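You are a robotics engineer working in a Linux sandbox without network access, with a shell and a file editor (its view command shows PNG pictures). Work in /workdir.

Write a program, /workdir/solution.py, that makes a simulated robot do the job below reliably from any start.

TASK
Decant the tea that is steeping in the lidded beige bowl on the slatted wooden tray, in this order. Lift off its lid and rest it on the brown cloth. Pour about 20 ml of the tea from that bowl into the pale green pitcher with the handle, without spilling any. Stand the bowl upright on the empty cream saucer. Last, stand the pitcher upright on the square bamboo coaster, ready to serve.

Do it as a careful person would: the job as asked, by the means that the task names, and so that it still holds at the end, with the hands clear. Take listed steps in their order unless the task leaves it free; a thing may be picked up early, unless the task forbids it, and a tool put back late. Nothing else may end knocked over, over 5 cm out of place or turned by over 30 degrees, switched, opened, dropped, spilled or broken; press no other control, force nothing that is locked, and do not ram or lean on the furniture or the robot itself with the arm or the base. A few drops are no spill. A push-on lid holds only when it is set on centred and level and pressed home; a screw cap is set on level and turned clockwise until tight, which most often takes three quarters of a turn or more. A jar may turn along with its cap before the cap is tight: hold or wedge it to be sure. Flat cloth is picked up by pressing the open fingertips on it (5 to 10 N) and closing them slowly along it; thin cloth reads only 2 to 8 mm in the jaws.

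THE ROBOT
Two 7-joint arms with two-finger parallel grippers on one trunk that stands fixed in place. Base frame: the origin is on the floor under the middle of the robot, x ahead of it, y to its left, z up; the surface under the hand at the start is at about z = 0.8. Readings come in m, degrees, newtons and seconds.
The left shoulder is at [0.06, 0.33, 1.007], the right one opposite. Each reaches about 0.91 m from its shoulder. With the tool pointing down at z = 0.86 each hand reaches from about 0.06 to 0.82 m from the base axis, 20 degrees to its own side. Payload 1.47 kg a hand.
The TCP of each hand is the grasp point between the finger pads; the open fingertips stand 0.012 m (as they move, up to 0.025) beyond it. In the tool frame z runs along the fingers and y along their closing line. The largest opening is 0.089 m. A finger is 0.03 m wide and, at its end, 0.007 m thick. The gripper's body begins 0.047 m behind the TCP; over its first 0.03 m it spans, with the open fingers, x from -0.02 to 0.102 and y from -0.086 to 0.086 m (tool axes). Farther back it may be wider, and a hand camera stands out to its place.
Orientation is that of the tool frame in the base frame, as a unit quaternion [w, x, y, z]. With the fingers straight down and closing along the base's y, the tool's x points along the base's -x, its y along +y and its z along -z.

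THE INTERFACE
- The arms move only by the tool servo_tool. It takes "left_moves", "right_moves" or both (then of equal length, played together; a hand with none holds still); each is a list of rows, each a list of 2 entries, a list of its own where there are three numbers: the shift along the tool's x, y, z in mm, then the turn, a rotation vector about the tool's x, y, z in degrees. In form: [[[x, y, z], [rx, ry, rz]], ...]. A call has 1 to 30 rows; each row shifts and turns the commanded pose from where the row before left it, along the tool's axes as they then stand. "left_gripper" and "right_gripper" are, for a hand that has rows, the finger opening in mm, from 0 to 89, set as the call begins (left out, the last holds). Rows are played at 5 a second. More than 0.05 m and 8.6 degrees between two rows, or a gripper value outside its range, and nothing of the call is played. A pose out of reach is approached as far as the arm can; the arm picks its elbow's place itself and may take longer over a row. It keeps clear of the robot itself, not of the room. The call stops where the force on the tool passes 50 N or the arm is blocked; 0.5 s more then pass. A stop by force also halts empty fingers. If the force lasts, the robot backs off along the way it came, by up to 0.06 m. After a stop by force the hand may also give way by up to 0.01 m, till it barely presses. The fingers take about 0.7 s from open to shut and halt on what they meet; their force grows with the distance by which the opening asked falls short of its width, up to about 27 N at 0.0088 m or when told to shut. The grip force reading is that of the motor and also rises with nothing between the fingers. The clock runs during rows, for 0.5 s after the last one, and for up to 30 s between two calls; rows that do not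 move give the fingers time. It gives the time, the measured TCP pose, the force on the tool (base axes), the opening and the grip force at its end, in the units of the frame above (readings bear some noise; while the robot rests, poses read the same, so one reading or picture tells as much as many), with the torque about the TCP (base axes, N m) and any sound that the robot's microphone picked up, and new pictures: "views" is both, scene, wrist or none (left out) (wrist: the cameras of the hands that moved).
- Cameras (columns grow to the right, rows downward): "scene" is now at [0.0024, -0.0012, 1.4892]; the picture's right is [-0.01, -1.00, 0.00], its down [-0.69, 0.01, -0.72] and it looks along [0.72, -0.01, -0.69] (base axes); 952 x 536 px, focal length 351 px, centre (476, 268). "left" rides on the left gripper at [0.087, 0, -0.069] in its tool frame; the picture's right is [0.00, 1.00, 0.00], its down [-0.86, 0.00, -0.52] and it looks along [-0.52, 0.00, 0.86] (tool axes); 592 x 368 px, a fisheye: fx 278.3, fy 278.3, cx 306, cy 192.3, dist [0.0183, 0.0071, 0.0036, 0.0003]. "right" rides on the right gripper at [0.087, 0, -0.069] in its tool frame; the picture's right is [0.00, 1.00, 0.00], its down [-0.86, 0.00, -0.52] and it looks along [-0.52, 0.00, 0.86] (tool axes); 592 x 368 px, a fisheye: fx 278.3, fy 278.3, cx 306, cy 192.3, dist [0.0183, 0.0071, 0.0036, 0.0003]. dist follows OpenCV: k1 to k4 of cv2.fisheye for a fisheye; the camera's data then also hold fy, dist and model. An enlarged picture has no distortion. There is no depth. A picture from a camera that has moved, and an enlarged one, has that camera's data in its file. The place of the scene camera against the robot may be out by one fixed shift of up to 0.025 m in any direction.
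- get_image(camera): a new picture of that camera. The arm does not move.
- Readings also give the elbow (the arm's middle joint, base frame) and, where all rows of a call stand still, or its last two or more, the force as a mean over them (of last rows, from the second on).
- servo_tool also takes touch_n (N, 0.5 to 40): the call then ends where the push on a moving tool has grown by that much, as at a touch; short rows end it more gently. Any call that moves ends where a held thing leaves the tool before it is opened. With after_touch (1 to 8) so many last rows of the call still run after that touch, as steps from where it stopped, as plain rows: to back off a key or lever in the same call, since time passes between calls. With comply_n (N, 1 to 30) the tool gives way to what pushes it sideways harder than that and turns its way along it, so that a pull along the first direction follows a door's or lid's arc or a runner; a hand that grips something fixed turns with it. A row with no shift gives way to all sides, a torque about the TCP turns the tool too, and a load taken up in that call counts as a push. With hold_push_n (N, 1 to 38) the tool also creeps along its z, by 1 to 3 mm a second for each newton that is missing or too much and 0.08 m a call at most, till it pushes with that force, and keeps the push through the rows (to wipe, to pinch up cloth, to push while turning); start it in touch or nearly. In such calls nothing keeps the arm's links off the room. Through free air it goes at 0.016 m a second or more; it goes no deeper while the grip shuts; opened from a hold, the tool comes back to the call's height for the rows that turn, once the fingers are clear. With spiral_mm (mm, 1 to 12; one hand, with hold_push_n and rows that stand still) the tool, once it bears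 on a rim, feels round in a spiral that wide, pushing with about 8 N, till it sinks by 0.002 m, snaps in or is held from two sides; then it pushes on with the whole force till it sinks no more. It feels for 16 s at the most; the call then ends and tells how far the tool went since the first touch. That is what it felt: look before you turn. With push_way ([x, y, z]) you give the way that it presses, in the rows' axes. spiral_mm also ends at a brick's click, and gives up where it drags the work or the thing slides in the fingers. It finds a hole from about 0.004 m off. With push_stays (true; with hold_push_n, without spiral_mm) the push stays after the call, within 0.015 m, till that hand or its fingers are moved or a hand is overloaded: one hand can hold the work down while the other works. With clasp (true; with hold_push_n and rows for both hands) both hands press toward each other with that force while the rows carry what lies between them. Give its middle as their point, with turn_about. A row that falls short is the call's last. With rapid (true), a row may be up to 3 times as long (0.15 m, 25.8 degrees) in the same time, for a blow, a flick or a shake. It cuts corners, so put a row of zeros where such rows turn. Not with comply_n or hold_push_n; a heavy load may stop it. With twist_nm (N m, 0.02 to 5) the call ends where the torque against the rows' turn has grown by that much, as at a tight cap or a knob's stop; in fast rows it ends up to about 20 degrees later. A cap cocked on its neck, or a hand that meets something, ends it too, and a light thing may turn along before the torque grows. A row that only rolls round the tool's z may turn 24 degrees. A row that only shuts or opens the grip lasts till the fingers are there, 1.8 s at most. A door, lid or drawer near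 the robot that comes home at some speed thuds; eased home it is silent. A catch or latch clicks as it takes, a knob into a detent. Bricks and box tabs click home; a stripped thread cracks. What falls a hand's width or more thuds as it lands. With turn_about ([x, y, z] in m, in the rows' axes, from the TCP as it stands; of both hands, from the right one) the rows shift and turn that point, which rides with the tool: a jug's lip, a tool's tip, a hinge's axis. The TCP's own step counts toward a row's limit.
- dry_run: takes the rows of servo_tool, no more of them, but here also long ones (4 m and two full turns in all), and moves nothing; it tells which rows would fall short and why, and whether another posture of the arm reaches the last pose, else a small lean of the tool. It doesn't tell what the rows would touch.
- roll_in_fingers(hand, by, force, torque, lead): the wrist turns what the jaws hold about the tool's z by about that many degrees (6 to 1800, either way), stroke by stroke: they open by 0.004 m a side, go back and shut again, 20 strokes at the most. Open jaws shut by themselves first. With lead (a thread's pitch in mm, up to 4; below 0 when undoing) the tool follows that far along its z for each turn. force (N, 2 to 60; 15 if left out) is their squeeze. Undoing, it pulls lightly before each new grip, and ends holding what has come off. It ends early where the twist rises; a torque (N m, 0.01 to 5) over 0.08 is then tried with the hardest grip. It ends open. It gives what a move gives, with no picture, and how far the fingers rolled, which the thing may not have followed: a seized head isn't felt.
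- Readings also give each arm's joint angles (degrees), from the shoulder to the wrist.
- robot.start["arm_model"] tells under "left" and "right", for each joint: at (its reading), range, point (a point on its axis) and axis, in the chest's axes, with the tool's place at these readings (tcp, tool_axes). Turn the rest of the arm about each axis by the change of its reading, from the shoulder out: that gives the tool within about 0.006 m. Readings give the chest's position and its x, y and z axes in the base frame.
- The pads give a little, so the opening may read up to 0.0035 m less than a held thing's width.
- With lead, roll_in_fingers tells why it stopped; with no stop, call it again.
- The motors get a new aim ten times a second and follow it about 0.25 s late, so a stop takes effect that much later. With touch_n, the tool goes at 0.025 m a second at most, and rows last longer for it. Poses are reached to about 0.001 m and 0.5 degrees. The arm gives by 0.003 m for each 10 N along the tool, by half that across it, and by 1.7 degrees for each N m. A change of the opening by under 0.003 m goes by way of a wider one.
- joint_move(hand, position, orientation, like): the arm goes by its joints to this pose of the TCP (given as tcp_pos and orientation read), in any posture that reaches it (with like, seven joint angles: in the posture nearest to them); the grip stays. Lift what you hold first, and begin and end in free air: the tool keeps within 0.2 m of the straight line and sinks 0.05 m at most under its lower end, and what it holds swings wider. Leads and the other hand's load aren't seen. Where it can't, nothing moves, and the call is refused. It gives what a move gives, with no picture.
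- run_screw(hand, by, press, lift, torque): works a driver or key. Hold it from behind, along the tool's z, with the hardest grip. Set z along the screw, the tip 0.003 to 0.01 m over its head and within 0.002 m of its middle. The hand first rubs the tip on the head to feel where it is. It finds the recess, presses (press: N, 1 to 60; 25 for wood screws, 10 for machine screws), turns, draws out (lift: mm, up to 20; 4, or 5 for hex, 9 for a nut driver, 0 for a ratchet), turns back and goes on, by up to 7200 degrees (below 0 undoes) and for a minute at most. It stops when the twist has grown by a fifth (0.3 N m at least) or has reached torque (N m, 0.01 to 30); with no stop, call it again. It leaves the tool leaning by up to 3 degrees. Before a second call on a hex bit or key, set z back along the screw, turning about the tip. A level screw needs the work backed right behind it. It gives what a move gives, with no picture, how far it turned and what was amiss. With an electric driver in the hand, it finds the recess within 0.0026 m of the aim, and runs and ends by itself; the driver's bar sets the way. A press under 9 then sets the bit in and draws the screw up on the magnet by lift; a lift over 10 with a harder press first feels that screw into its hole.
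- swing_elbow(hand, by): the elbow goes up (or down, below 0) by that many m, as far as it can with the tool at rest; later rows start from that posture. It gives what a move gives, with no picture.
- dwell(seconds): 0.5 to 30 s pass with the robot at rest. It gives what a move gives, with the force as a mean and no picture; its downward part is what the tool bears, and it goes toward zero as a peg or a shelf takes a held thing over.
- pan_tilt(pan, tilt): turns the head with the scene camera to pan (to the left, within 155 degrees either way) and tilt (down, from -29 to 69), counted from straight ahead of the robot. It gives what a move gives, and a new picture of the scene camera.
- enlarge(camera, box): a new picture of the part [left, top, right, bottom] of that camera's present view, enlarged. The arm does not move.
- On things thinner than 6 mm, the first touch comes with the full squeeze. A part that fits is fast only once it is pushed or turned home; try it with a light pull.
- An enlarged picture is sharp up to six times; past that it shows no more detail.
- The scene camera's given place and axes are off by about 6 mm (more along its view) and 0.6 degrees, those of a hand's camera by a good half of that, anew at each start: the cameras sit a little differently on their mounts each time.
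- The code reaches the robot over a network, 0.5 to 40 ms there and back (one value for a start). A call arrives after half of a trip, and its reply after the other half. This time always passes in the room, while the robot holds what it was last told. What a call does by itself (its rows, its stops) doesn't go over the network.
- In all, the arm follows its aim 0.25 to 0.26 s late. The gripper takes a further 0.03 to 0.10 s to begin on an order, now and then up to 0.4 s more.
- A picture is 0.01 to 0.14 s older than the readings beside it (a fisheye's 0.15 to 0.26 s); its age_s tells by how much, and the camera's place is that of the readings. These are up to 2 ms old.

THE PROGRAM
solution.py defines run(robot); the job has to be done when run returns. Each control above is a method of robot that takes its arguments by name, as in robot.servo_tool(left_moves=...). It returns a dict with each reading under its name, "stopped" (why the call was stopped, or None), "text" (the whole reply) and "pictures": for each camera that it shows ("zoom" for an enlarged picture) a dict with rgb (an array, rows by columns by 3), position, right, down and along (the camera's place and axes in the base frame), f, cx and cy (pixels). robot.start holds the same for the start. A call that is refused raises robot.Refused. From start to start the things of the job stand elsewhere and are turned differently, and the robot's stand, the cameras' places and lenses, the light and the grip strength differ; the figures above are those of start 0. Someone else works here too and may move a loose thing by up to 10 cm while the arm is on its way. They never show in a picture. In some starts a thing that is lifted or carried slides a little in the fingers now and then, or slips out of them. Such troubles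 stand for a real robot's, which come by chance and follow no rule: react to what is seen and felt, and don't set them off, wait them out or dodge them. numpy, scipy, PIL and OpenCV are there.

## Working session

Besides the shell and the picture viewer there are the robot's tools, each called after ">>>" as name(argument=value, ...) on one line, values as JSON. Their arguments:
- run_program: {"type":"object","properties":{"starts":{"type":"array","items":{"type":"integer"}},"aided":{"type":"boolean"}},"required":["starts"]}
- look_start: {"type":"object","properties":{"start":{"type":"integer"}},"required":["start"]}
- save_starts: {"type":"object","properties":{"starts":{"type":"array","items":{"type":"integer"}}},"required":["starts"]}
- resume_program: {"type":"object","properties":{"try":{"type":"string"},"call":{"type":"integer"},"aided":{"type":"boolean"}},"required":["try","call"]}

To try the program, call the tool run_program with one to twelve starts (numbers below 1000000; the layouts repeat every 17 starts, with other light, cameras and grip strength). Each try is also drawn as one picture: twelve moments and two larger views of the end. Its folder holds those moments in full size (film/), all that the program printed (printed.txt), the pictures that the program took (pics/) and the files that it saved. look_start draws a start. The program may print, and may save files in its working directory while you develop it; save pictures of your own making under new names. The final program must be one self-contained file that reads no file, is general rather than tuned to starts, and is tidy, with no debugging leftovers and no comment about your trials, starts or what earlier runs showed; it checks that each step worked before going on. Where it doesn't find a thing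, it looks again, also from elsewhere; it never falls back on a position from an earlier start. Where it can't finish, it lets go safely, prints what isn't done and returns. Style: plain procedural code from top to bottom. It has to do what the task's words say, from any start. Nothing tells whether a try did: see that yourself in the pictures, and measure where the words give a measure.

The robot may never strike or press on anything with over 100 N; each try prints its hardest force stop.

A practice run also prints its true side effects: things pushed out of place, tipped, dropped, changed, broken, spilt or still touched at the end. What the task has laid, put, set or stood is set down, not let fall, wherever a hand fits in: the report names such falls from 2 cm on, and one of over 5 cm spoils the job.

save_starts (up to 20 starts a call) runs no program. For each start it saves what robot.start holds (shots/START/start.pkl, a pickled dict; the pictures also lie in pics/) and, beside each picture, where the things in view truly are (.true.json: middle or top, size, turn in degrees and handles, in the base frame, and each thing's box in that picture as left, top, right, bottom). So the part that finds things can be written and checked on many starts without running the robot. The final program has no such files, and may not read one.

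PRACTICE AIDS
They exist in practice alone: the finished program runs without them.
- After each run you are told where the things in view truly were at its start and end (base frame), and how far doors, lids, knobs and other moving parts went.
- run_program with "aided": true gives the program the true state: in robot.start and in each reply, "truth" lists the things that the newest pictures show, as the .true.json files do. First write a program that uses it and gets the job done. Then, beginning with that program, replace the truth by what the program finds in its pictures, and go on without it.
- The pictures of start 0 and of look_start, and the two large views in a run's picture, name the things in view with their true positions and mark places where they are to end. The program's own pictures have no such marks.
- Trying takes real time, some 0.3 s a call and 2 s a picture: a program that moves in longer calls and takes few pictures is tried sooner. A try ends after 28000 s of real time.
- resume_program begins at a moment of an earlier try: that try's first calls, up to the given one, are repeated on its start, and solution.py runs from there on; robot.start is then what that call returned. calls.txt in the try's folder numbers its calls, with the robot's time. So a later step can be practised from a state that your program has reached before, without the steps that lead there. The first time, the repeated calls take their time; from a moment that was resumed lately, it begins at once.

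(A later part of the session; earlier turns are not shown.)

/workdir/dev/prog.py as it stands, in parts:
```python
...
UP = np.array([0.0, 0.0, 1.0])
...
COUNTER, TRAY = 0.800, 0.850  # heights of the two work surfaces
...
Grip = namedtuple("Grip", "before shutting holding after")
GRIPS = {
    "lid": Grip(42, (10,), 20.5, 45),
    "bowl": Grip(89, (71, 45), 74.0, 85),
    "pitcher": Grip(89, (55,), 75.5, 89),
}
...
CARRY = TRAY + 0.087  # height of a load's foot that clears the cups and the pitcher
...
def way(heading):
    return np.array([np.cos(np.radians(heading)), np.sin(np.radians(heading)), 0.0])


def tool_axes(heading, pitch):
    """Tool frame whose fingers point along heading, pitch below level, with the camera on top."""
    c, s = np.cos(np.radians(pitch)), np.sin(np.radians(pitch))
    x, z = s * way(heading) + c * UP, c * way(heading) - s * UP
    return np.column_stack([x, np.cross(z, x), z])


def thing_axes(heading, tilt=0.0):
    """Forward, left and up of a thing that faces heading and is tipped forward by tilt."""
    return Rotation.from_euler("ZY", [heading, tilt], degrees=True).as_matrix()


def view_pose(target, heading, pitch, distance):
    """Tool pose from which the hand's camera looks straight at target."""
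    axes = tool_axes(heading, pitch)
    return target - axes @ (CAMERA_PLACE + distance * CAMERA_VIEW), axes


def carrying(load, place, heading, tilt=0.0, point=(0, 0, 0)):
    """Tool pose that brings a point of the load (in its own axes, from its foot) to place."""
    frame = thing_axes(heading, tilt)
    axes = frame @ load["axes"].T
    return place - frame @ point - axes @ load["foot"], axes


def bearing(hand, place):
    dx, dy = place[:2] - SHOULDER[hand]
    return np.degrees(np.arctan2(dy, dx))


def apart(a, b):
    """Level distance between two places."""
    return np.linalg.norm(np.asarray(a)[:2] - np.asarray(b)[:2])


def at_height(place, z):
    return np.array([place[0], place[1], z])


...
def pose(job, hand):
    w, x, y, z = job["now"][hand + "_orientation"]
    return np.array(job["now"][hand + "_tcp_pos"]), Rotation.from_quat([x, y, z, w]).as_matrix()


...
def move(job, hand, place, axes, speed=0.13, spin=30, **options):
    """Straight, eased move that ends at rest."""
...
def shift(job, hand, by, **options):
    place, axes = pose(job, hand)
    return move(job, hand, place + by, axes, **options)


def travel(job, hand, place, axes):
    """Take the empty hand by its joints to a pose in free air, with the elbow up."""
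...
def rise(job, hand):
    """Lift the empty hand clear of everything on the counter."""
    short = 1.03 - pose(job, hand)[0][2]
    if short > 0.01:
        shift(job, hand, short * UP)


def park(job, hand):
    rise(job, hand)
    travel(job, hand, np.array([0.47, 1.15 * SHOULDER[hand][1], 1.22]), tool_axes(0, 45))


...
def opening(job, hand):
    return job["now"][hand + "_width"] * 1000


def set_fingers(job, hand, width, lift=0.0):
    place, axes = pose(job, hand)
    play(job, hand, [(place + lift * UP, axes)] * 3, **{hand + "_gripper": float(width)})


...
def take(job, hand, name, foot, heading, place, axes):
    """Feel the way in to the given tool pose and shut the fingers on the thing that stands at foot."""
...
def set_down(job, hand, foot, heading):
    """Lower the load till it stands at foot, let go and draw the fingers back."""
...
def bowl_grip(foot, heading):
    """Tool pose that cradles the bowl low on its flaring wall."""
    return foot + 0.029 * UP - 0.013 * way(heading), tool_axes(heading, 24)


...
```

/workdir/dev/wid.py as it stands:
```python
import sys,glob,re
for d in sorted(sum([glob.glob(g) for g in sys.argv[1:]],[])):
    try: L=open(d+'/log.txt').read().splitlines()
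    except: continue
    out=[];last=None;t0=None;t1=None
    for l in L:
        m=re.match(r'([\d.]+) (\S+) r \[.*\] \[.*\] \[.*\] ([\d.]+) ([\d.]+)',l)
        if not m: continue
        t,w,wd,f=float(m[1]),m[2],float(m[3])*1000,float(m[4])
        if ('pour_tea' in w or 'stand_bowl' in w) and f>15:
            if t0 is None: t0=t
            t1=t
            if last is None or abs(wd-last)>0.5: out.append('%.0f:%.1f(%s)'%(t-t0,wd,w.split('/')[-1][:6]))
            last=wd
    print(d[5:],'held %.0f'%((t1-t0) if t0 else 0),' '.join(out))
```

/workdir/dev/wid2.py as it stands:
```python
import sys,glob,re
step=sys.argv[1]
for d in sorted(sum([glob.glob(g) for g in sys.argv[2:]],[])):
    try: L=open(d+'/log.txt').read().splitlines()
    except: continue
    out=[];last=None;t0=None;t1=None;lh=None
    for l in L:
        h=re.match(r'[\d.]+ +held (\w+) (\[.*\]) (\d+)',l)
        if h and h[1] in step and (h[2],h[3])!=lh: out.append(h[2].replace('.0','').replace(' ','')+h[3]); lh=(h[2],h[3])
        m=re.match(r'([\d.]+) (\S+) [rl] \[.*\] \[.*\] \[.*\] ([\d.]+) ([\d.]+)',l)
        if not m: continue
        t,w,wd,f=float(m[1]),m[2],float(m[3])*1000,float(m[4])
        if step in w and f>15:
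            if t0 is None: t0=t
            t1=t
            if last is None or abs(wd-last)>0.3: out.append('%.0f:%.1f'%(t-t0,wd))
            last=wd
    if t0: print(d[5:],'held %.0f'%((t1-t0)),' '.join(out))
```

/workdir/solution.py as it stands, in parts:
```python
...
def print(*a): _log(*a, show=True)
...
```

```bash
cd /workdir; python3 dev/wid.py 'runs/026*'; python3 dev/wid2.py rest_lid 'runs/026*'; python3 dev/wid2.py stand_pitcher 'runs/026*'; for s in 62 63; do echo; sed -n '/lift_bowl\/take r/,/is not in the fingers/p' runs/026_start$s/log.txt | grep -v picture | uniq | cut -c1-170; done; sed -n '/stand_pitcher\/take r/,/is not in the fingers/p' runs/026_start61/log.txt | cut -c1-170
```

```text
026_start54 held 69 0:74.7(set_fi) 11:74.0(sight) 19:71.8(tip_bo) 64:67.1(set_do)
026_start55 held 51 0:74.5(set_fi) 4:72.0(shift) 47:67.6(set_do)
026_start56 held 48 0:73.3(set_fi) 14:72.6(sight)
026_start60 held 70 0:72.1(set_fi) 24:71.0(tip_bo)
026_start61 held 47 0:74.1(set_fi) 3:75.5(shift) 29:73.8(pour_t)
026_start62 held 17 0:73.4(set_fi) 11:72.6(sight) 13:66.4(sight)
026_start63 held 18 0:73.1(set_fi) 18:71.4(tip_bo)
026_start64 held 48 0:73.8(set_fi)
026_start65 held 48 0:74.0(set_fi)
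026_start66 held 48 0:74.9(set_fi) 14:74.3(sight)
026_start54 held 15 0:20.2 [-16,0,27]4 [-19,1,25]5 [-19,0,25]7 [-19,1,24]7
026_start55 held 16 0:20.7 [-16,0,26]0 [-15,0,26]0 [-16,0,27]0 [-16,0,26]0
026_start56 held 16 0:20.5 [-16,-1,25]1 [-18,0,25]4 [-19,-1,25]4 [-18,-1,26]4
026_start60 held 16 0:20.8 [-16,0,25]0 [-16,0,26]1 [-17,0,25]0 [-16,0,26]0
026_start61 held 16 0:20.8 2:20.4 [-18,0,29]1 [-19,0,29]1 [-19,0,28]1 [-18,0,29]1
026_start62 held 16 0:20.5 [-16,0,26]0 [-19,-1,25]6 [-19,-1,25]5 [-18,-1,25]5
026_start63 held 16 0:20.6 [-16,0,26]0 [-16,-1,26]1 [-17,0,26]1 [-16,0,26]1
026_start64 held 17 0:20.5 [-17,0,25]0
026_start65 held 16 0:20.9 [-16,0,26]0 [-16,0,25]0 [-16,0,26]1 [-16,0,26]0
026_start66 held 16 0:20.5 [-17,0,24]0 [-18,0,25]0 [-18,0,24]0 [-17,-1,24]0
026_start54 held 15 0:76.1 [-13,0,22]1 7:74.1 [-13,1,28]0 [-13,1,28]1 [-13,1,27]1
026_start55 held 15 0:76.2 [-12,0,22]0 7:73.9 [-12,1,27]0 [-13,1,27]0 [-12,1,27]0
026_start56 held 11 0:75.5 2:74.7 [-12,1,46]0 [-12,0,46]0
026_start60 held 15 0:75.3 [14,-4,24]0 [15,-4,24]0 [15,-3,23]0 [15,-5,24]0
026_start61 held 3 0:75.6 [-14,0,24]0 [133,-147,107]82
026_start64 held 14 0:75.0 [16,0,25]0 [16,0,24]0 [16,0,25]0 [17,0,24]0 [16,0,25]0
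026_start65 held 14 0:75.5 [-13,1,23]0 [-13,1,24]0 [-13,1,23]0 [-14,1,24]0
026_start66 held 14 0:75.6 [16,-1,23]0 [17,0,24]0 [17,-1,24]0

77.7 pour_tea/lift_bowl/take r [670.3, -189.4, 879.4] [-1.0, 32.0, -3.0, 106.0, 86.0, 63.0, -133.0] [-0.2, 0.1, 0.1] 0.089 0.0  
79.0 pour_tea/lift_bowl/take/set_fingers r [670.2, -189.2, 879.2] [-1.0, 32.0, -3.0, 106.0, 86.0, 63.0, -133.0] [-0.1, -0.7, -0.7] 0.0742 8.6  
80.3 pour_tea/lift_bowl/take/set_fingers r [670.2, -189.2, 878.9] [-1.0, 32.0, -3.0, 106.0, 86.0, 62.0, -133.0] [0.2, 0.5, 0.0] 0.0734 23.4  
83.5 pour_tea/lift_bowl/shift r [670.2, -188.8, 966.8] [-1.0, 23.0, -4.0, 106.0, 81.0, 64.0, -123.0] [-0.1, 1.2, -1.6] 0.0734 23.3  
83.5      held bowl [6.0, 0.0, 13.0] 2 -92.0
83.5    follow True [-19.6, -2.0, 24.6] tilt 2.2 side 2.0 err [-0.6, 0.5, -0.1]
86.8 pour_tea r [467.5, -249.1, 963.2] [-10.0, 4.0, -9.0, 130.0, 62.0, 86.0, -140.0] [-0.2, 0.1, -2.5] 0.0734 23.7  
86.8      held bowl [6.0, -1.0, 14.0] 1 -72.0
88.1 pour_tea r [467.6, -249.0, 963.2] [-10.0, 4.0, -9.0, 130.0, 62.0, 86.0, -140.0] [-0.9, -0.8, -1.9] 0.0734 23.8  
88.1      held bowl [6.0, -1.0, 14.0] 1 -72.0
88.1    follow True [-19.8, -1.7, 24.6] tilt 0.7 side 1.7 err [-0.1, -0.3, 0.2]
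88.1    tea 35.0
90.9 pour_tea/sight r [464.6, -259.1, 950.7] [-6.0, -6.0, -4.0, 133.0, 44.0, 68.0, -123.0] [-0.5, 0.9, -1.6] 0.0726 22.2  
90.9      held bowl [7.0, -1.0, 13.0] 25 -70.0
90.9    follow True [-18.3, -2.0, 25.6] tilt 25.3 side 1.8 err [-0.5, 0.6, -0.4]
90.9    find pitcher [457.7, -98.4, 873.0] score 0.94 err [0.3, 0.8]
93.3 pour_tea/sight r [459.1, -171.2, 924.6] [2.0, -7.0, 5.0, 136.0, 44.0, 55.0, -114.0] [0.1, 0.2, -1.7] 0.0664 27.9  
93.3      held bowl [16.0, 0.0, 16.0] 33 -67.0
93.3 SLID bowl [7.0, -1.0, 13.0] [16.0, 0.0, 16.0] 33
93.3      held bowl [16.0, 0.0, 16.0] 33 -67.0
93.3    follow True [-9.5, -1.0, 28.3] tilt 32.2 side 0.6 err [-0.5, 0.7, -0.5]
93.3    find pitcher None score 0.32 err None
93.3      held bowl [16.0, 0.0, 16.0] 33 -67.0
93.3    find pitcher [464.9, -105.3, 873.0] score 0.56 err [7.5, -6.1]
95.5 pour_tea/sight r [465.5, -190.9, 926.4] [0.0, -6.0, 4.0, 136.0, 43.0, 56.0, -113.0] [-0.2, -0.3, -0.9] 0.0664 28.3  
95.5      held bowl [16.0, 0.0, 17.0] 33 -69.0
95.5    follow True [-9.8, -0.6, 28.4] tilt 32.2 side 0.5 err [-0.7, -0.2, 0.1]
95.5    find pitcher [457.5, -97.8, 873.0] score 1.00 err [0.1, 1.4]
97.3 pour_tea/sight r [459.9, -182.3, 924.1] [1.0, -6.0, 4.0, 136.0, 43.0, 56.0, -113.0] [-0.6, 0.5, -1.9] 0.0664 28.1  
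97.3      held bowl [16.0, 0.0, 17.0] 32 -68.0
97.3    follow True [-9.7, -0.8, 28.1] tilt 32.0 side 0.5 err [-0.3, 0.4, 0.2]
97.3    find pitcher [457.6, -97.7, 873.0] score 1.00 err [0.2, 1.4]
100.0 pour_tea/tip_bowl r [460.5, -180.4, 924.0] [2.0, -7.0, 7.0, 135.0, 35.0, 54.0, -105.0] [-0.8, -0.1, -0.4] 0.0451 0.1  stopped in row 10 (right hand): the held thing
100.0 STOP pour_tea/tip_bowl stopped in row 10 (right hand): the held thing left the tool; the commanded pose is now the measured one
100.0      held bowl [46.0, 5.0, 51.0] 73 5.0
100.0 SLID bowl [16.0, 0.0, 17.0] [46.0, 5.0, 51.0] 73
100.0 pour_tea: the bowl is not in the fingers

80.1 pour_tea/lift_bowl/take r [669.9, -239.8, 879.3] [-4.0, 34.0, -7.0, 103.0, 82.0, 69.0, -133.0] [-0.4, 0.6, 0.0] 0.0884 0.2  
81.4 pour_tea/lift_bowl/take/set_fingers r [669.8, -239.8, 879.3] [-4.0, 34.0, -7.0, 103.0, 82.0, 69.0, -133.0] [0.3, -0.1, -0.1] 0.0741 8.4  
82.7 pour_tea/lift_bowl/take/set_fingers r [669.8, -239.8, 878.8] [-4.0, 34.0, -7.0, 103.0, 82.0, 69.0, -133.0] [0.2, 0.4, 0.5] 0.0731 24.8  
85.9 pour_tea/lift_bowl/shift r [669.8, -239.5, 965.8] [-4.0, 25.0, -8.0, 103.0, 78.0, 71.0, -124.0] [-0.1, 1.2, -1.4] 0.0731 24.3  
85.9      held bowl [5.0, -1.0, 14.0] 1 -91.0
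85.9    follow True [-20.3, -0.9, 25.2] tilt 1.2 side 1.2 err [0.5, -0.2, 0.0]
90.6 pour_tea r [373.9, 41.6, 965.5] [15.0, 6.0, 10.0, 128.0, 72.0, 73.0, -133.0] [0.4, 0.0, -1.2] 0.0731 24.8  
90.6      held bowl [6.0, 0.0, 14.0] 0 -46.0
91.9 pour_tea r [374.1, 41.4, 965.4] [15.0, 6.0, 10.0, 128.0, 72.0, 73.0, -133.0] [0.6, 0.2, -1.7] 0.0731 24.9  
91.9      held bowl [6.0, -1.0, 14.0] 0 -46.0
91.9    follow True [-20.2, -0.4, 25.5] tilt 0.5 side 0.8 err [0.6, 0.2, -0.3]
91.9    tea 35.5
94.8 pour_tea/sight r [374.7, 36.0, 951.7] [20.0, 0.0, 14.0, 126.0, 49.0, 58.0, -111.0] [-1.2, 0.4, -2.1] 0.0729 24.0  
94.8      held bowl [6.0, -1.0, 14.0] 26 -44.0
94.8    follow True [-19.2, -0.7, 26.3] tilt 25.4 side 1.1 err [0.2, 0.7, -0.5]
94.8    find pitcher [304.2, 173.0, 873.0] score 0.93 err [-0.8, 2.0]
97.2 pour_tea/sight r [338.3, 105.6, 927.4] [27.0, 5.0, 21.0, 125.0, 44.0, 46.0, -100.0] [0.0, 0.0, -0.4] 0.0729 23.4  
97.2      held bowl [7.0, 0.0, 15.0] 32 -43.0
97.2      held bowl [6.0, -1.0, 14.0] 32 -43.0
97.2    follow True [-19.1, -0.6, 26.2] tilt 31.9 side 0.9 err [0.1, 0.7, -0.2]
97.2    find pitcher [303.8, 173.1, 873.0] score 0.89 err [-1.1, 2.1]
100.5 pour_tea/tip_bowl r [336.6, 108.7, 926.9] [31.0, 6.0, 21.0, 121.0, 25.0, 46.0, -82.0] [0.2, -0.2, -1.0] 0.0714 25.5  
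100.5      held bowl [8.0, -1.0, 15.0] 42 -40.0
100.5    follow True [-17.3, -0.1, 27.6] tilt 42.1 side 0.1 err [0.7, 0.6, -0.4]
102.9 pour_tea/tip_bowl r [335.4, 110.1, 927.3] [33.0, 7.0, 20.0, 118.0, 15.0, 48.0, -73.0] [0.5, -0.3, -0.8] 0.0518 0.5  
102.9      held bowl [38.0, 0.0, 34.0] 93 34.0
102.9 SLID bowl [8.0, -1.0, 15.0] [38.0, 0.0, 34.0] 93
102.9      held bowl [40.0, -1.0, 34.0] 89 26.0
102.9    follow True [-3.5, 0.0, 29.6] tilt 57.9 side -0.0 err [9.8, -16.5, 7.7]
104.2 pour_tea/tip_bowl r [336.0, 109.4, 927.3] [33.0, 7.0, 21.0, 118.0, 15.0, 48.0, -72.0] [0.2, -0.3, 0.4] 0.0446 0.0  stopped in row 1 (right hand): the held thing lef
104.2 STOP pour_tea/tip_bowl stopped in row 1 (right hand): the held thing left the tool; the commanded pose is now the measured one
104.2      held bowl [42.0, 0.0, 40.0] 75 -7.0
104.2 SLID bowl [40.0, -1.0, 34.0] [42.0, 0.0, 40.0] 75
104.2 pour_tea: the bowl is not in the fingers
151.9 stand_pitcher/take r [393.4, 42.4, 860.3] [18.0, 15.0, 31.0, 119.0, -11.0, 48.0, -24.0] [-0.3, 0.5, -1.4] 0.0892 0.0  
153.2 stand_pitcher/take/set_fingers r [393.4, 42.3, 860.8] [18.0, 15.0, 32.0, 119.0, -11.0, 48.0, -24.0] [0.2, -0.2, 1.7] 0.0756 28.3  
155.9 stand_pitcher/shift r [392.0, 42.4, 920.0] [17.0, 10.0, 33.0, 115.0, -6.0, 57.0, -27.0] [0.2, -0.7, -1.5] 0.0756 28.6  
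155.9      held pitcher [-14.0, 0.0, 24.0] 0 -98.0
158.1 stand_pitcher/sight r [424.8, -88.0, 938.7] [8.0, -5.0, 25.0, 127.0, 2.0, 58.0, -52.0] [0.7, -2.7, 0.3] 0.0547 0.1  stopped in row 8 (right hand): the held thing le
158.1 STOP stand_pitcher/sight stopped in row 8 (right hand): the held thing left the tool; the commanded pose is now the measured one
158.1      held pitcher [133.0, -147.0, 107.0] 82 -170.0
158.1 SLID pitcher [-14.0, 0.0, 24.0] [133.0, -147.0, 107.0] 82
158.1 stand_pitcher: the pitcher is not in the fingers
```

```bash
cd /workdir; cat > dev/exp3.py <<'E'

def run(robot):
    job = {"robot": robot, "now": robot.start, "place": {}, "tray": np.float32([[0, -1], [1, -1], [1, 1], [0, 1]]), "grey": {}, "mount": {c: np.zeros(6) for c in ("scene", "left", "right")}, "load": {"right": None, "left": None}}
    T = lambda: [t for t in job["now"]["truth"] if t["name"] == "gaiwan bowl"][0]
    home = np.array(T()["centre"]) - 0.028 * UP
    ax = pose(job, "right")[1]; heading = np.degrees(np.arctan2(ax[1, 2], ax[0, 2]))
    def state():
        p, R = pose(job, "right"); t = T()
        return np.round(np.r_[R.T @ (t["centre"] - p) * 1000, t["tilt"], opening(job, "right"), job["now"]["right_gripper_force"]], 1)
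    t0 = job["now"]["clock"]
    def pick():
        global GRIPS
        GRIPS["bowl"] = Grip(89, (71, CMD), 74.0, 85)
        foot = at_height(T()["centre"], TRAY)
        take(job, "right", "bowl", foot, heading, *bowl_grip(foot, heading))
        GRIPS["bowl"] = Grip(89, (71, 45), 74.0, 85)
        s = state(); print("%.0f taken" % (job["now"]["clock"] - t0), s)
        shift(job, "right", (CARRY - TRAY) * UP, speed=0.05)
        return s
    last = pick(); k = 0
    while job["now"]["clock"] - t0 < SECS:
        s = state()
        if abs(s[:3] - last[:3]).max() > 1.7 or abs(s[3] - last[3]) > 2.5 or abs(s[4] - last[4]) > 0.5:
            print("%.0f" % (job["now"]["clock"] - t0), k, s); last = s
        if s[0] > 11 or s[3] > 8 + TILT * (k > 0) or s[2] > 21:
            p, R = pose(job, "right"); foot = T()["centre"] - 0.028 * UP
            job["load"]["right"] = {"name": "bowl", "foot": R.T @ (foot - p), "axes": tool_axes(heading, 24).T @ thing_axes(heading)}
            move(job, "right", *carrying(job["load"]["right"], at_height(home, CARRY), heading))
            set_down(job, "right", home, heading); last = pick(); k = 0; continue
        k += 1
        try:
            move(job, "right", *carrying(job["load"]["right"], at_height(home, CARRY) + [-0.1 * (k % 2), 0, 0], heading, TILT), speed=0.05)
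        except RuntimeError as e:
            print("%.0f" % (job["now"]["clock"] - t0), e, state()); return
    print("end")
E
(cat dev/prog.py dev/exp3.py; echo "CMD, SECS, TILT = 69, 400, 0") > solution.py; grep -n "get_image" runs/026_start6[123]/calls.txt | awk -F: '{print $1,$3}' | awk '$3>60 && $3<85'
```

```text
runs/026_start61/calls.txt 32 60.6 s get_image
runs/026_start61/calls.txt 36 66.5 s get_image
runs/026_start61/calls.txt 39 73.2 s get_image
runs/026_start61/calls.txt 44 84.4 s get_image
runs/026_start62/calls.txt 32 60.4 s get_image
runs/026_start62/calls.txt 36 66.0 s get_image
runs/026_start62/calls.txt 39 72.3 s get_image
runs/026_start62/calls.txt 44 83.5 s get_image
runs/026_start63/calls.txt 32 60.8 s get_image
runs/026_start63/calls.txt 36 68.0 s get_image
runs/026_start63/calls.txt 39 74.6 s get_image
```

>>> resume_program(try="026_start62", call=39, aided=true)

```text
start 62: the program crashed; ended at 139 s after 22 calls; force stops 0; side effects: tea tray is still touched; gaiwan is still touched; picture: runs/027_start62/film.png
truly, at the start (base frame, m): gaiwan lid middle [0.674, -0.177, 0.909], turned -90.0 degrees; tea cloth middle [0.563, 0.282, 0.803]; gaiwan bowl middle [0.674, -0.177, 0.878], turned -90.0 degrees; tea pitcher middle [0.444, -0.098, 0.837], turned 175.0 degrees; gaiwan saucer middle [0.756, -0.153, 0.857], turned -90.0 degrees; bamboo coaster middle [0.326, -0.238, 0.804], turned 73.0 degrees; fifth tassel lock tip middle [0.538, -0.191, 0.84], turned to 0.0 degrees (shut -80.0, open 80.0); fourth tassel lock tip middle [0.538, -0.184, 0.842], turned to 0.0 degrees (shut -80.0, open 80.0); third tassel lock tip middle [0.536, -0.176, 0.842], turned to 0.1 degrees (shut -80.0, open 80.0); fifth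 tassel lock middle [0.568, -0.191, 0.857], turned to -0.1 degrees (shut -80.0, open 80.0); fourth tassel lock middle [0.568, -0.187, 0.858], turned to -0.1 degrees (shut -80.0, open 80.0); second tassel lock tip middle [0.537, -0.169, 0.843], turned to 0.1 degrees (shut -80.0, open 80.0); third tassel lock middle [0.568, -0.182, 0.858], turned to -0.1 degrees (shut -80.0, open 80.0); first tassel lock tip middle [0.535, -0.161, 0.841], turned to 1.1 degrees (shut -80.0, open 80.0); first tassel lock middle [0.569, -0.173, 0.857], turned to -0.1 degrees (shut -80.0, open 80.0); tassel middle [0.595, -0.189, 0.858], turned to 0.0 degrees (shut -70.0, open 70.0)
truly, at the end (base frame, m): gaiwan lid middle [0.562, 0.281, 0.816], turned -52.0 degrees; tea cloth middle [0.563, 0.282, 0.803]; gaiwan bowl middle [0.675, -0.18, 0.903], turned -93.0 degrees; tea pitcher middle [0.444, -0.098, 0.837], turned 175.0 degrees; gaiwan saucer middle [0.756, -0.153, 0.857], turned -90.0 degrees; bamboo coaster middle [0.326, -0.238, 0.804], turned 73.0 degrees; fifth charm coin middle [0.665, -0.218, 0.852], turned to -0.0 degrees (shut -25.0, open 25.0); fourth charm coin middle [0.651, -0.214, 0.852], turned to 0.0 degrees (shut -25.0, open 25.0); sixth charm coin middle [0.679, -0.223, 0.851], turned to -0.0 degrees (shut -25.0, open 25.0); coin charm middle [0.639, -0.207, 0.852], turned -90.0 degrees; second charm coin middle [0.625, -0.202, 0.852], turned to -0.0 degrees (shut -25.0, open 25.0); charm knot middle [0.706, -0.237, 0.852], turned to -0.0 degrees (shut -70.0, open 70.0); first charm coin middle [0.613, -0.195, 0.852], turned to -0.0 degrees (shut -25.0, open 25.0); tassel middle [0.595, -0.189, 0.858], turned to 0.2 degrees (shut -70.0, open 70.0); tea cup middle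 [0.635, -0.112, 0.866], turned -90.0 degrees; third tassel lock middle [0.568, -0.182, 0.858], turned to -0.3 degrees (shut -80.0, open 80.0)
truly, parts that move: fifth tassel lock tip turns from -80 (shut) to 80 (open) degrees: 0 at the start, 0 to 0 on the way, 0 at the end; fourth tassel lock tip turns from -80 (shut) to 80 (open) degrees: 0 at the start, 0 to 0 on the way, -0 at the end; third tassel lock tip turns from -80 (shut) to 80 (open) degrees: 0.1 at the start, 0.1 to 0.2 on the way, 0.2 at the end; fifth tassel lock turns from -80 (shut) to 80 (open) degrees: -0.1 at the start, -0.3 to -0.1 on the way, -0.3 at the end; fourth tassel lock turns from -80 (shut) to 80 (open) degrees: -0.1 at the start, -0.3 to -0.1 on the way, -0.3 at the end; second tassel lock tip turns from -80 (shut) to 80 (open) degrees: 0.1 at the start, 0.1 to 0.1 on the way, 0.1 at the end; third tassel lock turns from -80 (shut) to 80 (open) degrees: -0.1 at the start, -0.3 to -0.1 on the way, -0.3 at the end; first tassel lock tip turns from -80 (shut) to 80 (open) degrees: 1.1 at the start, 1.1 to 1.1 on the way, 1.1 at the end
8 taken [ 4.8 -0.4 13.8  1.  74.1 15.2]
45 10 [ 7.2 -0.7 13.8  2.  72.6 11.8]
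52 12 [ 8.9 -0.4 14.7  3.  70.6  6.9]
59 14 [-1.3 -0.3 24.8 26.  74.  14.6]
Traceback (most recent call last):
  File "solution.py", line 896, in run
    set_down(job, "right", home, heading); last = pick(); k = 0; continue
    ~~~~~~~~^^^^^^^^^^^^^^^^^^^^^^^^^^^^^
  File "solution.py", line 467, in set_down
    move(job, hand, *carrying(load, foot + 0.012 * UP, heading), speed=0.03)
    ~~~~^^^^^^^^^^^^^^^^^^^^^^^^^^^^^^^^^^^^^^^^^^^^^^^^^^^^^^^^^^^^^^^^^^^^
  File "solution.py", line 385, in move
    return play(job, hand, [(start + k * (place - start),
  File "solution.py", line 375, in play
    raise RuntimeError(f"the {hand} hand fell short of its aim")
RuntimeError: the right hand fell short of its aim
```

```bash
cd /workdir; tail -3 solution.py; cat runs/027_start62/printed.txt | head -6; (cat dev/prog.py dev/exp3.py; echo "CMD, SECS, TILT = 45, 500, 0") > solution.py
```

```text
            print("%.0f" % (job["now"]["clock"] - t0), e, state()); return
    print("end")
CMD, SECS, TILT = 69, 400, 0
8 taken [ 4.8 -0.4 13.8  1.  74.1 15.2]
45 10 [ 7.2 -0.7 13.8  2.  72.6 11.8]
52 12 [ 8.9 -0.4 14.7  3.  70.6  6.9]
59 14 [-1.3 -0.3 24.8 26.  74.  14.6]
Traceback (most recent call last):
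```

>>> resume_program(try="026_start62", call=39, aided=true)

```text
start 62: the program crashed; ended at 212 s after 61 calls; force stops 0; side effects: gaiwan is still touched; picture: runs/028_start62/film.png
truly, at the start (base frame, m): gaiwan lid middle [0.674, -0.177, 0.909], turned -90.0 degrees; tea cloth middle [0.563, 0.282, 0.803]; gaiwan bowl middle [0.674, -0.177, 0.878], turned -90.0 degrees; tea pitcher middle [0.444, -0.098, 0.837], turned 175.0 degrees; gaiwan saucer middle [0.756, -0.153, 0.857], turned -90.0 degrees; bamboo coaster middle [0.326, -0.238, 0.804], turned 73.0 degrees; fifth tassel lock tip middle [0.538, -0.191, 0.84], turned to 0.0 degrees (shut -80.0, open 80.0); fourth tassel lock tip middle [0.538, -0.184, 0.842], turned to 0.0 degrees (shut -80.0, open 80.0); third tassel lock tip middle [0.536, -0.176, 0.842], turned to 0.1 degrees (shut -80.0, open 80.0); fifth tassel lock middle [0.568, -0.191, 0.857], turned to -0.1 degrees (shut -80.0, open 80.0); fourth tassel lock middle [0.568, -0.187, 0.858], turned to -0.1 degrees (shut -80.0, open 80.0); second tassel lock tip middle [0.537, -0.169, 0.843], turned to 0.1 degrees (shut -80.0, open 80.0); third tassel lock middle [0.568, -0.182, 0.858], turned to -0.1 degrees (shut -80.0, open 80.0); first tassel lock tip middle [0.535, -0.161, 0.841], turned to 1.1 degrees (shut -80.0, open 80.0); first tassel lock middle [0.569, -0.173, 0.857], turned to -0.1 degrees (shut -80.0, open 80.0); tassel middle [0.595, -0.189, 0.858], turned to 0.0 degrees (shut -70.0, open 70.0)
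truly, at the end (base frame, m): gaiwan lid middle [0.562, 0.281, 0.816], turned -52.0 degrees; tea cloth middle [0.563, 0.282, 0.803]; gaiwan bowl middle [0.677, -0.168, 0.884], turned -93.0 degrees; tea pitcher middle [0.444, -0.098, 0.837], turned 175.0 degrees; gaiwan saucer middle [0.756, -0.153, 0.857], turned -90.0 degrees; bamboo coaster middle [0.326, -0.238, 0.804], turned 73.0 degrees; fifth charm coin middle [0.665, -0.218, 0.852], turned to -0.0 degrees (shut -25.0, open 25.0); fourth charm coin middle [0.651, -0.214, 0.852], turned to 0.0 degrees (shut -25.0, open 25.0); coin charm middle [0.639, -0.207, 0.853], turned -90.0 degrees; sixth charm coin middle [0.679, -0.223, 0.851], turned to -0.0 degrees (shut -25.0, open 25.0); second charm coin middle [0.625, -0.202, 0.852], turned to -0.0 degrees (shut -25.0, open 25.0); first charm coin middle [0.613, -0.195, 0.852], turned to -0.0 degrees (shut -25.0, open 25.0); charm knot middle [0.706, -0.237, 0.852], turned to -0.0 degrees (shut -70.0, open 70.0); tassel middle [0.595, -0.189, 0.858], turned to 0.7 degrees (shut -70.0, open 70.0); tea cup middle [0.635, -0.111, 0.866], turned -90.0 degrees; drip pan middle [0.702, -0.116, 0.822], turned -90.0 degrees
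truly, parts that move: fifth tassel lock tip turns from -80 (shut) to 80 (open) degrees: 0 at the start, 0 to 0 on the way, 0 at the end; fourth tassel lock tip turns from -80 (shut) to 80 (open) degrees: 0 at the start, 0 to 0 on the way, -0 at the end; third tassel lock tip turns from -80 (shut) to 80 (open) degrees: 0.1 at the start, 0.1 to 0.2 on the way, 0.2 at the end; fifth tassel lock turns from -80 (shut) to 80 (open) degrees: -0.1 at the start, -1.1 to -0.1 on the way, -1.1 at the end; fourth tassel lock turns from -80 (shut) to 80 (open) degrees: -0.1 at the start, -1.1 to -0.1 on the way, -1.1 at the end; second tassel lock tip turns from -80 (shut) to 80 (open) degrees: 0.1 at the start, 0.1 to 0.2 on the way, 0.2 at the end; third tassel lock turns from -80 (shut) to 80 (open) degrees: -0.1 at the start, -0.3 to -0.1 on the way, -0.3 at the end; first tassel lock tip turns from -80 (shut) to 80 (open) degrees: 1.1 at the start, 1.1 to 1.1 on the way, 1.1 at the end
8 taken [ 8.  -0.2 14.1  2.  72.4 27.2]
62 15 [13.3 -0.2 15.1  4.  68.3 27.1]
85 taken [ 6.4 -0.6 12.   1.  73.3 24. ]
89 0 [19.2  0.2 15.2  3.  64.  27.8]
113 taken [ 7.5 -0.4 13.2  2.  72.  27.4]
116 0 [12.9 -0.3 13.2  3.  68.2 25.5]
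Traceback (most recent call last):
  File "solution.py", line 896, in run
    set_down(job, "right", home, heading); last = pick(); k = 0; continue
                                                  ~~~~^^
  File "solution.py", line 882, in pick
    take(job, "right", "bowl", foot, heading, *bowl_grip(foot, heading))
    ~~~~^^^^^^^^^^^^^^^^^^^^^^^^^^^^^^^^^^^^^^^^^^^^^^^^^^^^^^^^^^^^^^^^
  File "solution.py", line 455, in take
    raise RuntimeError(f"the fingers have no good hold of the {name}")
RuntimeError: the fingers have no good hold of the bowl
```

```bash
cd /workdir; cat > dev/exp4.py <<'E'

def run(robot):
    job = {"robot": robot, "now": robot.start, "place": {}, "tray": np.float32([[0.55, -1], [1, -1], [1, 1], [0.55, 1]]), "grey": {}, "mount": {c: np.zeros(6) for c in ("scene", "left", "right")}, "load": {"right": None, "left": None}}
    def T():
        t = [t for t in job["now"]["truth"] if t["name"] == "tea pitcher"][0]
        return np.array(t["centre"]) - 0.0135 * way(t["yaw"]), t["yaw"], t["tilt"]
    rise(job, "right"); park(job, "right")
    job["now"] = dict(job["now"], truth=robot.get_image(camera="scene")["truth"])
    c, yaw, _ = T(); home = at_height(c, COUNTER)
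    heading = bearing("right", c) + np.clip((yaw - bearing("right", c) + 90) % 180 - 90, -65, 65); ax = tool_axes(heading, 90)
    travel(job, "right", *view_pose(home + 0.073 * UP, bearing("right", c), 58, 0.25))
    move(job, "right", home + 0.13 * UP, ax, right_gripper=89); robot.get_image(camera="right")
    def state():
        p, R = pose(job, "right"); c, _, tilt = T()
        return np.round(np.r_[R.T @ (c - p) * 1000, tilt, opening(job, "right"), job["now"]["right_gripper_force"]], 1)
    move(job, "right", home + 0.048 * UP, ax, speed=0.03)
    set_fingers(job, "right", 76); print(state())
    for k in range(5):
        shift(job, "right", -0.002 * UP); print("push", state(), job["now"]["right_mean force"] if "right_mean force" in job["now"] else job["now"]["right_force"])
    set_fingers(job, "right", 89)
    t0 = job["now"]["clock"]
    while job["now"]["clock"] - t0 < SECS:
        move(job, "right", at_height(T()[0], COUNTER + 0.073 - DEEP), ax, speed=0.03)
        set_fingers(job, "right", 55); last = state(); out = ["%.0f taken %s" % (job["now"]["clock"] - t0, last)]
        top = home + (0.073 - DEEP + HIGH) * UP
        for k in range(9):
            try: move(job, "right", top + [-0.1 * (k % 2), 0, 0], ax, speed=0.05)
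            except RuntimeError as e: out.append(str(e)[:60])
            s = state()
            if abs(s[:3] - last[:3]).max() > 1.7 or abs(s[3] - last[3]) > 2.5 or abs(s[4] - last[4]) > 0.5:
                out.append("k%d %s" % (k, s)); last = s
            if s[2] > 10 + 36 - DEEP * 1000 + 8: break
        print(*out)
        if state()[3] > 20: return
        if opening(job, "right") > 60: shift(job, "right", -0.06 * UP, speed=0.02, touch_n=2)
        set_fingers(job, "right", 89)
        if apart(T()[0], pose(job, "right")[0]) > 0.004:
            move(job, "right", at_height(pose(job, "right")[0], 0.92), ax); move(job, "right", at_height(T()[0], 0.92), ax)
    print("end")
E
(cat dev/prog.py dev/exp4.py; echo "SECS, DEEP, HIGH = 500, 0.036, 0.045") > solution.py
```

```text
(no output)
```

>>> resume_program(try="026_start62", call=32, aided=true)

```text
start 62: the program ran to its end; ended at 591 s after 193 calls; force stops 0; side effects: none; picture: runs/029_start62/film.png
truly, at the start (base frame, m): gaiwan lid middle [0.674, -0.177, 0.909], turned -90.0 degrees; tea cloth middle [0.563, 0.282, 0.803]; gaiwan bowl middle [0.674, -0.177, 0.878], turned -90.0 degrees; tea pitcher middle [0.444, -0.098, 0.837], turned 175.0 degrees; gaiwan saucer middle [0.756, -0.153, 0.857], turned -90.0 degrees; bamboo coaster middle [0.326, -0.238, 0.804], turned 73.0 degrees; fifth tassel lock tip middle [0.538, -0.191, 0.84], turned to 0.0 degrees (shut -80.0, open 80.0); fourth tassel lock tip middle [0.538, -0.184, 0.842], turned to 0.0 degrees (shut -80.0, open 80.0); third tassel lock tip middle [0.536, -0.176, 0.842], turned to 0.1 degrees (shut -80.0, open 80.0); fifth tassel lock middle [0.568, -0.191, 0.857], turned to -0.1 degrees (shut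 -80.0, open 80.0); fourth tassel lock middle [0.568, -0.187, 0.858], turned to -0.1 degrees (shut -80.0, open 80.0); second tassel lock tip middle [0.537, -0.169, 0.843], turned to 0.1 degrees (shut -80.0, open 80.0); third tassel lock middle [0.568, -0.182, 0.858], turned to -0.1 degrees (shut -80.0, open 80.0); first tassel lock tip middle [0.535, -0.161, 0.841], turned to 1.1 degrees (shut -80.0, open 80.0); first tassel lock middle [0.569, -0.173, 0.857], turned to -0.1 degrees (shut -80.0, open 80.0); tassel middle [0.595, -0.189, 0.858], turned to 0.0 degrees (shut -70.0, open 70.0)
truly, at the end (base frame, m): gaiwan lid middle [0.562, 0.281, 0.816], turned -52.0 degrees; tea cloth middle [0.563, 0.282, 0.803]; gaiwan bowl middle [0.674, -0.177, 0.878], turned -90.0 degrees; tea pitcher middle [0.445, -0.094, 0.837], turned 164.0 degrees; gaiwan saucer middle [0.756, -0.153, 0.857], turned -90.0 degrees; bamboo coaster middle [0.326, -0.238, 0.804], turned 73.0 degrees; first tassel lock tip middle [0.535, -0.161, 0.841], turned to 1.1 degrees (shut -80.0, open 80.0); second tassel lock tip middle [0.537, -0.169, 0.843], turned to 0.1 degrees (shut -80.0, open 80.0); third tassel lock tip middle [0.536, -0.176, 0.842], turned to 0.1 degrees (shut -80.0, open 80.0); fourth tassel lock tip middle [0.538, -0.184, 0.842], turned to 0.0 degrees (shut -80.0, open 80.0); fifth tassel lock tip middle [0.538, -0.191, 0.84], turned to 0.0 degrees (shut -80.0, open 80.0); first tassel lock middle [0.569, -0.173, 0.857], turned to -0.2 degrees (shut -80.0, open 80.0); second tassel lock middle [0.569, -0.178, 0.858], turned to -0.2 degrees (shut -80.0, open 80.0); third tassel lock middle [0.568, -0.182, 0.858], turned to -0.2 degrees (shut -80.0, open 80.0); tassel middle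 [0.595, -0.189, 0.858], turned to 0.1 degrees (shut -70.0, open 70.0); tea cup middle [0.635, -0.112, 0.866], turned -90.0 degrees
truly, parts that move: fifth tassel lock tip turns from -80 (shut) to 80 (open) degrees: 0 at the start, 0 to 0 on the way, 0 at the end; fourth tassel lock tip turns from -80 (shut) to 80 (open) degrees: 0 at the start, 0 to 0 on the way, 0 at the end; third tassel lock tip turns from -80 (shut) to 80 (open) degrees: 0.1 at the start, 0.1 to 0.1 on the way, 0.1 at the end; fifth tassel lock turns from -80 (shut) to 80 (open) degrees: -0.1 at the start, -0.2 to -0.1 on the way, -0.2 at the end; fourth tassel lock turns from -80 (shut) to 80 (open) degrees: -0.1 at the start, -0.2 to -0.1 on the way, -0.2 at the end; second tassel lock tip turns from -80 (shut) to 80 (open) degrees: 0.1 at the start, 0.1 to 0.1 on the way, 0.1 at the end; third tassel lock turns from -80 (shut) to 80 (open) degrees: -0.1 at the start, -0.2 to -0.1 on the way, -0.2 at the end; first tassel lock tip turns from -80 (shut) to 80 (open) degrees: 1.1 at the start, 1.1 to 1.1 on the way, 1.1 at the end
[-0.1 -0.5 11.5  0.  80.2 11. ]
push [-0.2 -0.  11.5  0.  80.2 11.2] [-1.2, -1.5, 3.2]
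push [-0.6 -0.5 11.1  0.  80.2 11.3] [-2.8, -2.6, 7.2]
push [-1.4  0.1  8.5  0.  80.2 11.3] [-0.7, -0.8, 7.1]
push [-1.6  0.6  6.9  0.  79.5 11.4] [-0.8, -1.4, 6.6]
push [-1.7 -0.3  4.9  0.  79.5 11.2] [-0.5, -1.8, 7.0]
3 taken [ 0.9  0.4 -3.5  0.  79.7 28. ]
41 taken [-0.  -0.4 -1.1  0.  79.4 27.6] k5 [ 0.2 -0.2  0.9  2.  78.5 28.2]
78 taken [ 0.6 -0.3 -1.4  0.  78.1 28.2]
116 taken [-1.1  0.1  0.2  0.  78.1 27.8] k3 [-1.3 -0.1  3.4  5.  78.1 28.1]
154 taken [ 3.5 -0.   0.9  0.  78.1 28. ]
191 taken [ 0.1  0.  -0.2  0.  77.9 27.5] k0 [ 0.9  1.1 32.8  2.  73.4 27.9]
200 taken [ 0.6 -0.4  1.2  0.  78.6 27.8] k5 [ 0.5 -0.3  3.5  4.  78.2 28. ]
237 taken [-0.1 -0.5 -1.2  0.  78.3 27.5] k5 [-0.1 -0.7  0.8  3.  78.3 28.6]
274 taken [-0.3  0.2  1.4  0.  78.2 28. ] k0 [ 1.1 -0.4 36.7  1.  72.9 27.8]
284 taken [-0.1 -0.2 -0.3  0.  78.1 27.9]
321 taken [-0.6 -0.3  0.7  0.  78.1 27.8]
358 taken [ 1.   0.1  0.3  0.  77.7 27.8]
396 taken [ 0.9 -0.9 -0.6  0.  78.1 27.8]
433 taken [-1.   0.1  0.6  0.  78.  27.6]
471 taken [ 0.5  0.2 -0.7  0.  78.1 27.5]
end
```

```bash
cd /workdir; cat > dev/exp5.py <<'E'

def run(robot):
    job = {"robot": robot, "now": robot.start, "place": {}, "tray": np.float32([[0.55, -1], [1, -1], [1, 1], [0.55, 1]]), "grey": {"right": np.float32([4.7, 4.7, 4.7])}, "mount": {c: np.zeros(6) for c in ("scene", "left", "right")}, "load": {"right": None, "left": None}}
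    seen = {t["name"]: np.array(t["centre"]) for t in robot.get_image(camera="scene")["truth"]}
    job["now"] = dict(job["now"], truth=robot.get_image(camera="right")["truth"])
    T = lambda: [t for t in job["now"]["truth"] if t["name"] == "gaiwan bowl"][0]
    others = [seen[n] for n in ("tea pitcher", "bamboo coaster") if n in seen]
    home = max((np.array([x, y, COUNTER]) for x in (0.36, 0.40) for y in np.arange(-0.3, 0.11, 0.05)), key=lambda p: min(min(apart(p, o), apart(p - 0.1 * way(bearing("right", p) + 62), o)) for o in others))
    heading = bearing("right", home) + 62
    def state():
        p, R = pose(job, "right"); t = T()
        return np.r_[R.T @ (t["centre"] - p) * 1000, t["tilt"] - abs(np.degrees(np.arcsin(-R[2, 2])) - 24), opening(job, "right"), job["now"]["right_gripper_force"]]
    fmt = lambda s: "(%.0f %.0f t%.0f w%.1f f%.0f)" % (s[0], s[2], s[3], s[4], s[5])
    def nominal():
        p, R = pose(job, "right"); A = tool_axes(0, 24).T @ thing_axes(0)
        return {"name": "bowl", "foot": R.T @ (T()["centre"] - p) - 0.028 * A[:, 2], "axes": A}
    def down():
        load = nominal()
        move(job, "right", *carrying(load, home + 0.12 * UP, heading)); move(job, "right", *carrying(nominal(), home + 0.02 * UP, heading), speed=0.06)
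        move(job, "right", *carrying(nominal(), home - 0.012 * UP, heading), speed=0.007, touch_n=1.5)
        for w in np.arange(opening(job, "right") + 3.5, 84, 3.5): set_fingers(job, "right", w)
        set_fingers(job, "right", 89)
    down(); t0 = job["now"]["clock"]
    while job["now"]["clock"] - t0 < SECS and T()["tilt"] < 10:
        move(job, "right", *bowl_grip(at_height(T()["centre"], COUNTER), heading), speed=0.02)
        set_fingers(job, "right", 71)
        if opening(job, "right") - SQUEEZE < 70: set_fingers(job, "right", opening(job, "right") - SQUEEZE)
        last = state(); out = ["%.0f" % (job["now"]["clock"] - t0), fmt(last)]; load = nominal(); firm = last[4]
        for k, (dx, tilt, speed, spin) in enumerate([(0, 0, .05, 20), (.12, 0, .06, 20), (0, 0, .06, 20), (0, 32, .1, 15), (.03, 43, .1, 5), (0, 50, .1, 3), (.02, 50, .006, 3), (0, 32, .1, 10), (.1, 0, .1, 15), (0, 0, .05, 15), (.1, 30, .05, 15), (0, 0, .1, 20)]):
            try: move(job, "right", *carrying(load, home + [0, -dx, 0.087 if k < 3 else 0.11], heading, tilt), speed=speed, spin=spin)
            except RuntimeError as e: out.append(str(e)[:60])
            s = state()
            if abs(s[:3] - last[:3]).max() > 2.2 or abs(s[3] - last[3]) > 3.5 or abs(s[4] - last[4]) > 0.5:
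                out.append("k%d%s" % (k, fmt(s))); last = s
            if s[5] < 1 or s[2] > 40: print(*out); return
            if SQUEEZE < 12 and s[4] < firm - 1:
                firm = s[4]; set_fingers(job, "right", firm - SQUEEZE); last = state(); out.append("re" + fmt(last))
        print(*out); down()
    print("end")
E
(cat dev/prog.py dev/exp5.py; echo "SECS, SQUEEZE = 420, 4.5") > solution.py; for s in 54 55 61 60; do echo $s $(grep enlarge runs/026_start$s/calls.txt | tail -1); done; ls -ld --time-style=full-iso runs/02[789]*
```

```text
54 75 130.7 s enlarge
55 63 112.3 s enlarge
61 61 111.6 s enlarge
60 75 134.1 s enlarge
drwxr-xr-x 4 agent agent 4096 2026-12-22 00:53:37.694990572 +0000 runs/027_start62
drwxr-xr-x 4 agent agent 4096 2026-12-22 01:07:26.711019144 +0000 runs/028_start62
drwxr-xr-x 4 agent agent 4096 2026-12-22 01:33:11.367072379 +0000 runs/029_start62
```

>>> resume_program(try="026_start55", call=63, aided=true)

```text
start 55: the program crashed; ended at 537 s after 162 calls; force stops 0; side effects: spilled 2 ml, and the words allow no drop; gaiwan is still touched; something was spilt; picture: runs/030_start55/film.png
truly, at the start (base frame, m): gaiwan lid middle [0.674, -0.227, 0.909], turned -90.0 degrees; tea cloth middle [0.563, 0.232, 0.803]; gaiwan bowl middle [0.674, -0.227, 0.878], turned -90.0 degrees; tea pitcher middle [0.291, 0.133, 0.837], turned -107.0 degrees; gaiwan saucer middle [0.756, -0.203, 0.857], turned -90.0 degrees; bamboo coaster middle [0.426, -0.178, 0.804], turned 30.0 degrees; yellow paper sheet middle [0.585, -0.57, 0.8]; burgundy satin cord middle [0.592, -0.578, 0.802]
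truly, at the end (base frame, m): gaiwan lid middle [0.562, 0.234, 0.816], turned -51.0 degrees; tea cloth middle [0.563, 0.232, 0.803]; gaiwan bowl middle [0.36, -0.301, 0.897], turned -92.0 degrees; tea pitcher middle [0.291, 0.133, 0.837], turned -107.0 degrees; gaiwan saucer middle [0.756, -0.203, 0.857], turned -90.0 degrees; bamboo coaster middle [0.426, -0.178, 0.804], turned 30.0 degrees; fifth tassel lock tip middle [0.538, -0.241, 0.841], turned to -0.0 degrees (shut -80.0, open 80.0); fourth tassel lock tip middle [0.538, -0.234, 0.842], turned to -0.0 degrees (shut -80.0, open 80.0); third tassel lock tip middle [0.536, -0.226, 0.842], turned to 0.2 degrees (shut -80.0, open 80.0); second tassel lock tip middle [0.537, -0.219, 0.843], turned to 0.2 degrees (shut -80.0, open 80.0); first tassel lock tip middle [0.535, -0.211, 0.841], turned to 1.2 degrees (shut -80.0, open 80.0); fifth tassel lock middle [0.568, -0.241, 0.857], turned to -0.2 degrees (shut -80.0, open 80.0); fourth tassel lock middle [0.568, -0.237, 0.858], turned to -0.3 degrees (shut -80.0, open 80.0); third tassel lock middle [0.568, -0.232, 0.858], turned to -0.3 degrees (shut -80.0, open 80.0); second tassel lock middle [0.569, -0.228, 0.858], turned to -0.3 degrees (shut -80.0, open 80.0); first tassel lock middle [0.569, -0.223, 0.857], turned to -0.2 degrees (shut -80.0, open 80.0)
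truly, parts that move: tea scale tare button slides from 0 (shut) to 2 (open) mm: -0 at the start, -0 to -0 on the way, -0 at the end; fifth tassel lock turns from -80 (shut) to 80 (open) degrees: -0.1 at the start, -0.2 to -0.1 on the way, -0.2 at the end; fourth tassel lock turns from -80 (shut) to 80 (open) degrees: -0.1 at the start, -0.3 to -0.1 on the way, -0.3 at the end; third tassel lock turns from -80 (shut) to 80 (open) degrees: -0.1 at the start, -0.3 to -0.1 on the way, -0.3 at the end; second tassel lock turns from -80 (shut) to 80 (open) degrees: -0.1 at the start, -0.3 to -0.1 on the way, -0.3 at the end; tassel turns from -70 (shut) to 70 (open) degrees: 0 at the start, 0 to 0.1 on the way, 0.1 at the end; first tassel lock turns from -80 (shut) to 80 (open) degrees: -0.1 at the start, -0.2 to -0.1 on the way, -0.2 at the end; fifth tassel lock tip turns from -80 (shut) to 80 (open) degrees: 0 at the start, 0 to 0 on the way, -0 at the end
3 (4 12 t-0 w74.6 f11) k2(9 15 t3 w71.8 f2) re(8 15 t3 w71.8 f13) k8(13 17 t4 w68.4 f5) re(13 17 t4 w68.4 f13) k10(18 18 t4 w65.7 f6) re(17 19 t5 w65.7 f14)
67 (5 12 t-0 w74.5 f8)
127 (4 13 t1 w74.4 f13) stopped in row 8 (right hand): the held thing left the tool; k10(10 15 t2 w70.3 f4) re(10 16 t2 w70.3 f16)
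186 (5 12 t-0 w73.9 f14) k0(3 13 t3 w75.5 f15) k8(8 14 t6 w71.3 f8) re(8 15 t6 w71.3 f16)
245 (4 12 t1 w75.0 f11) k9(8 14 t4 w71.8 f3) re(8 13 t4 w71.8 f13)
305 (4 13 t-0 w74.4 f14)
364 (5 13 t-0 w74.0 f13)
Traceback (most recent call last):
  File "solution.py", line 905, in run
    print(*out); down()
                 ~~~~^^
  File "solution.py", line 886, in down
    move(job, "right", *carrying(load, home + 0.12 * UP, heading)); move(job, "right", *carrying(nominal(), home + 0.02 * UP, heading), speed=0.06)
                                                                    ~~~~^^^^^^^^^^^^^^^^^^^^^^^^^^^^^^^^^^^^^^^^^^^^^^^^^^^^^^^^^^^^^^^^^^^^^^^^^^^
  File "solution.py", line 385, in move
    return play(job, hand, [(start + k * (place - start),
  File "solution.py", line 372, in play
    raise RuntimeError(job["now"]["stopped"])
RuntimeError: stopped in row 7 (right hand): the held thing left the tool; the commanded pose is now the measured one
```

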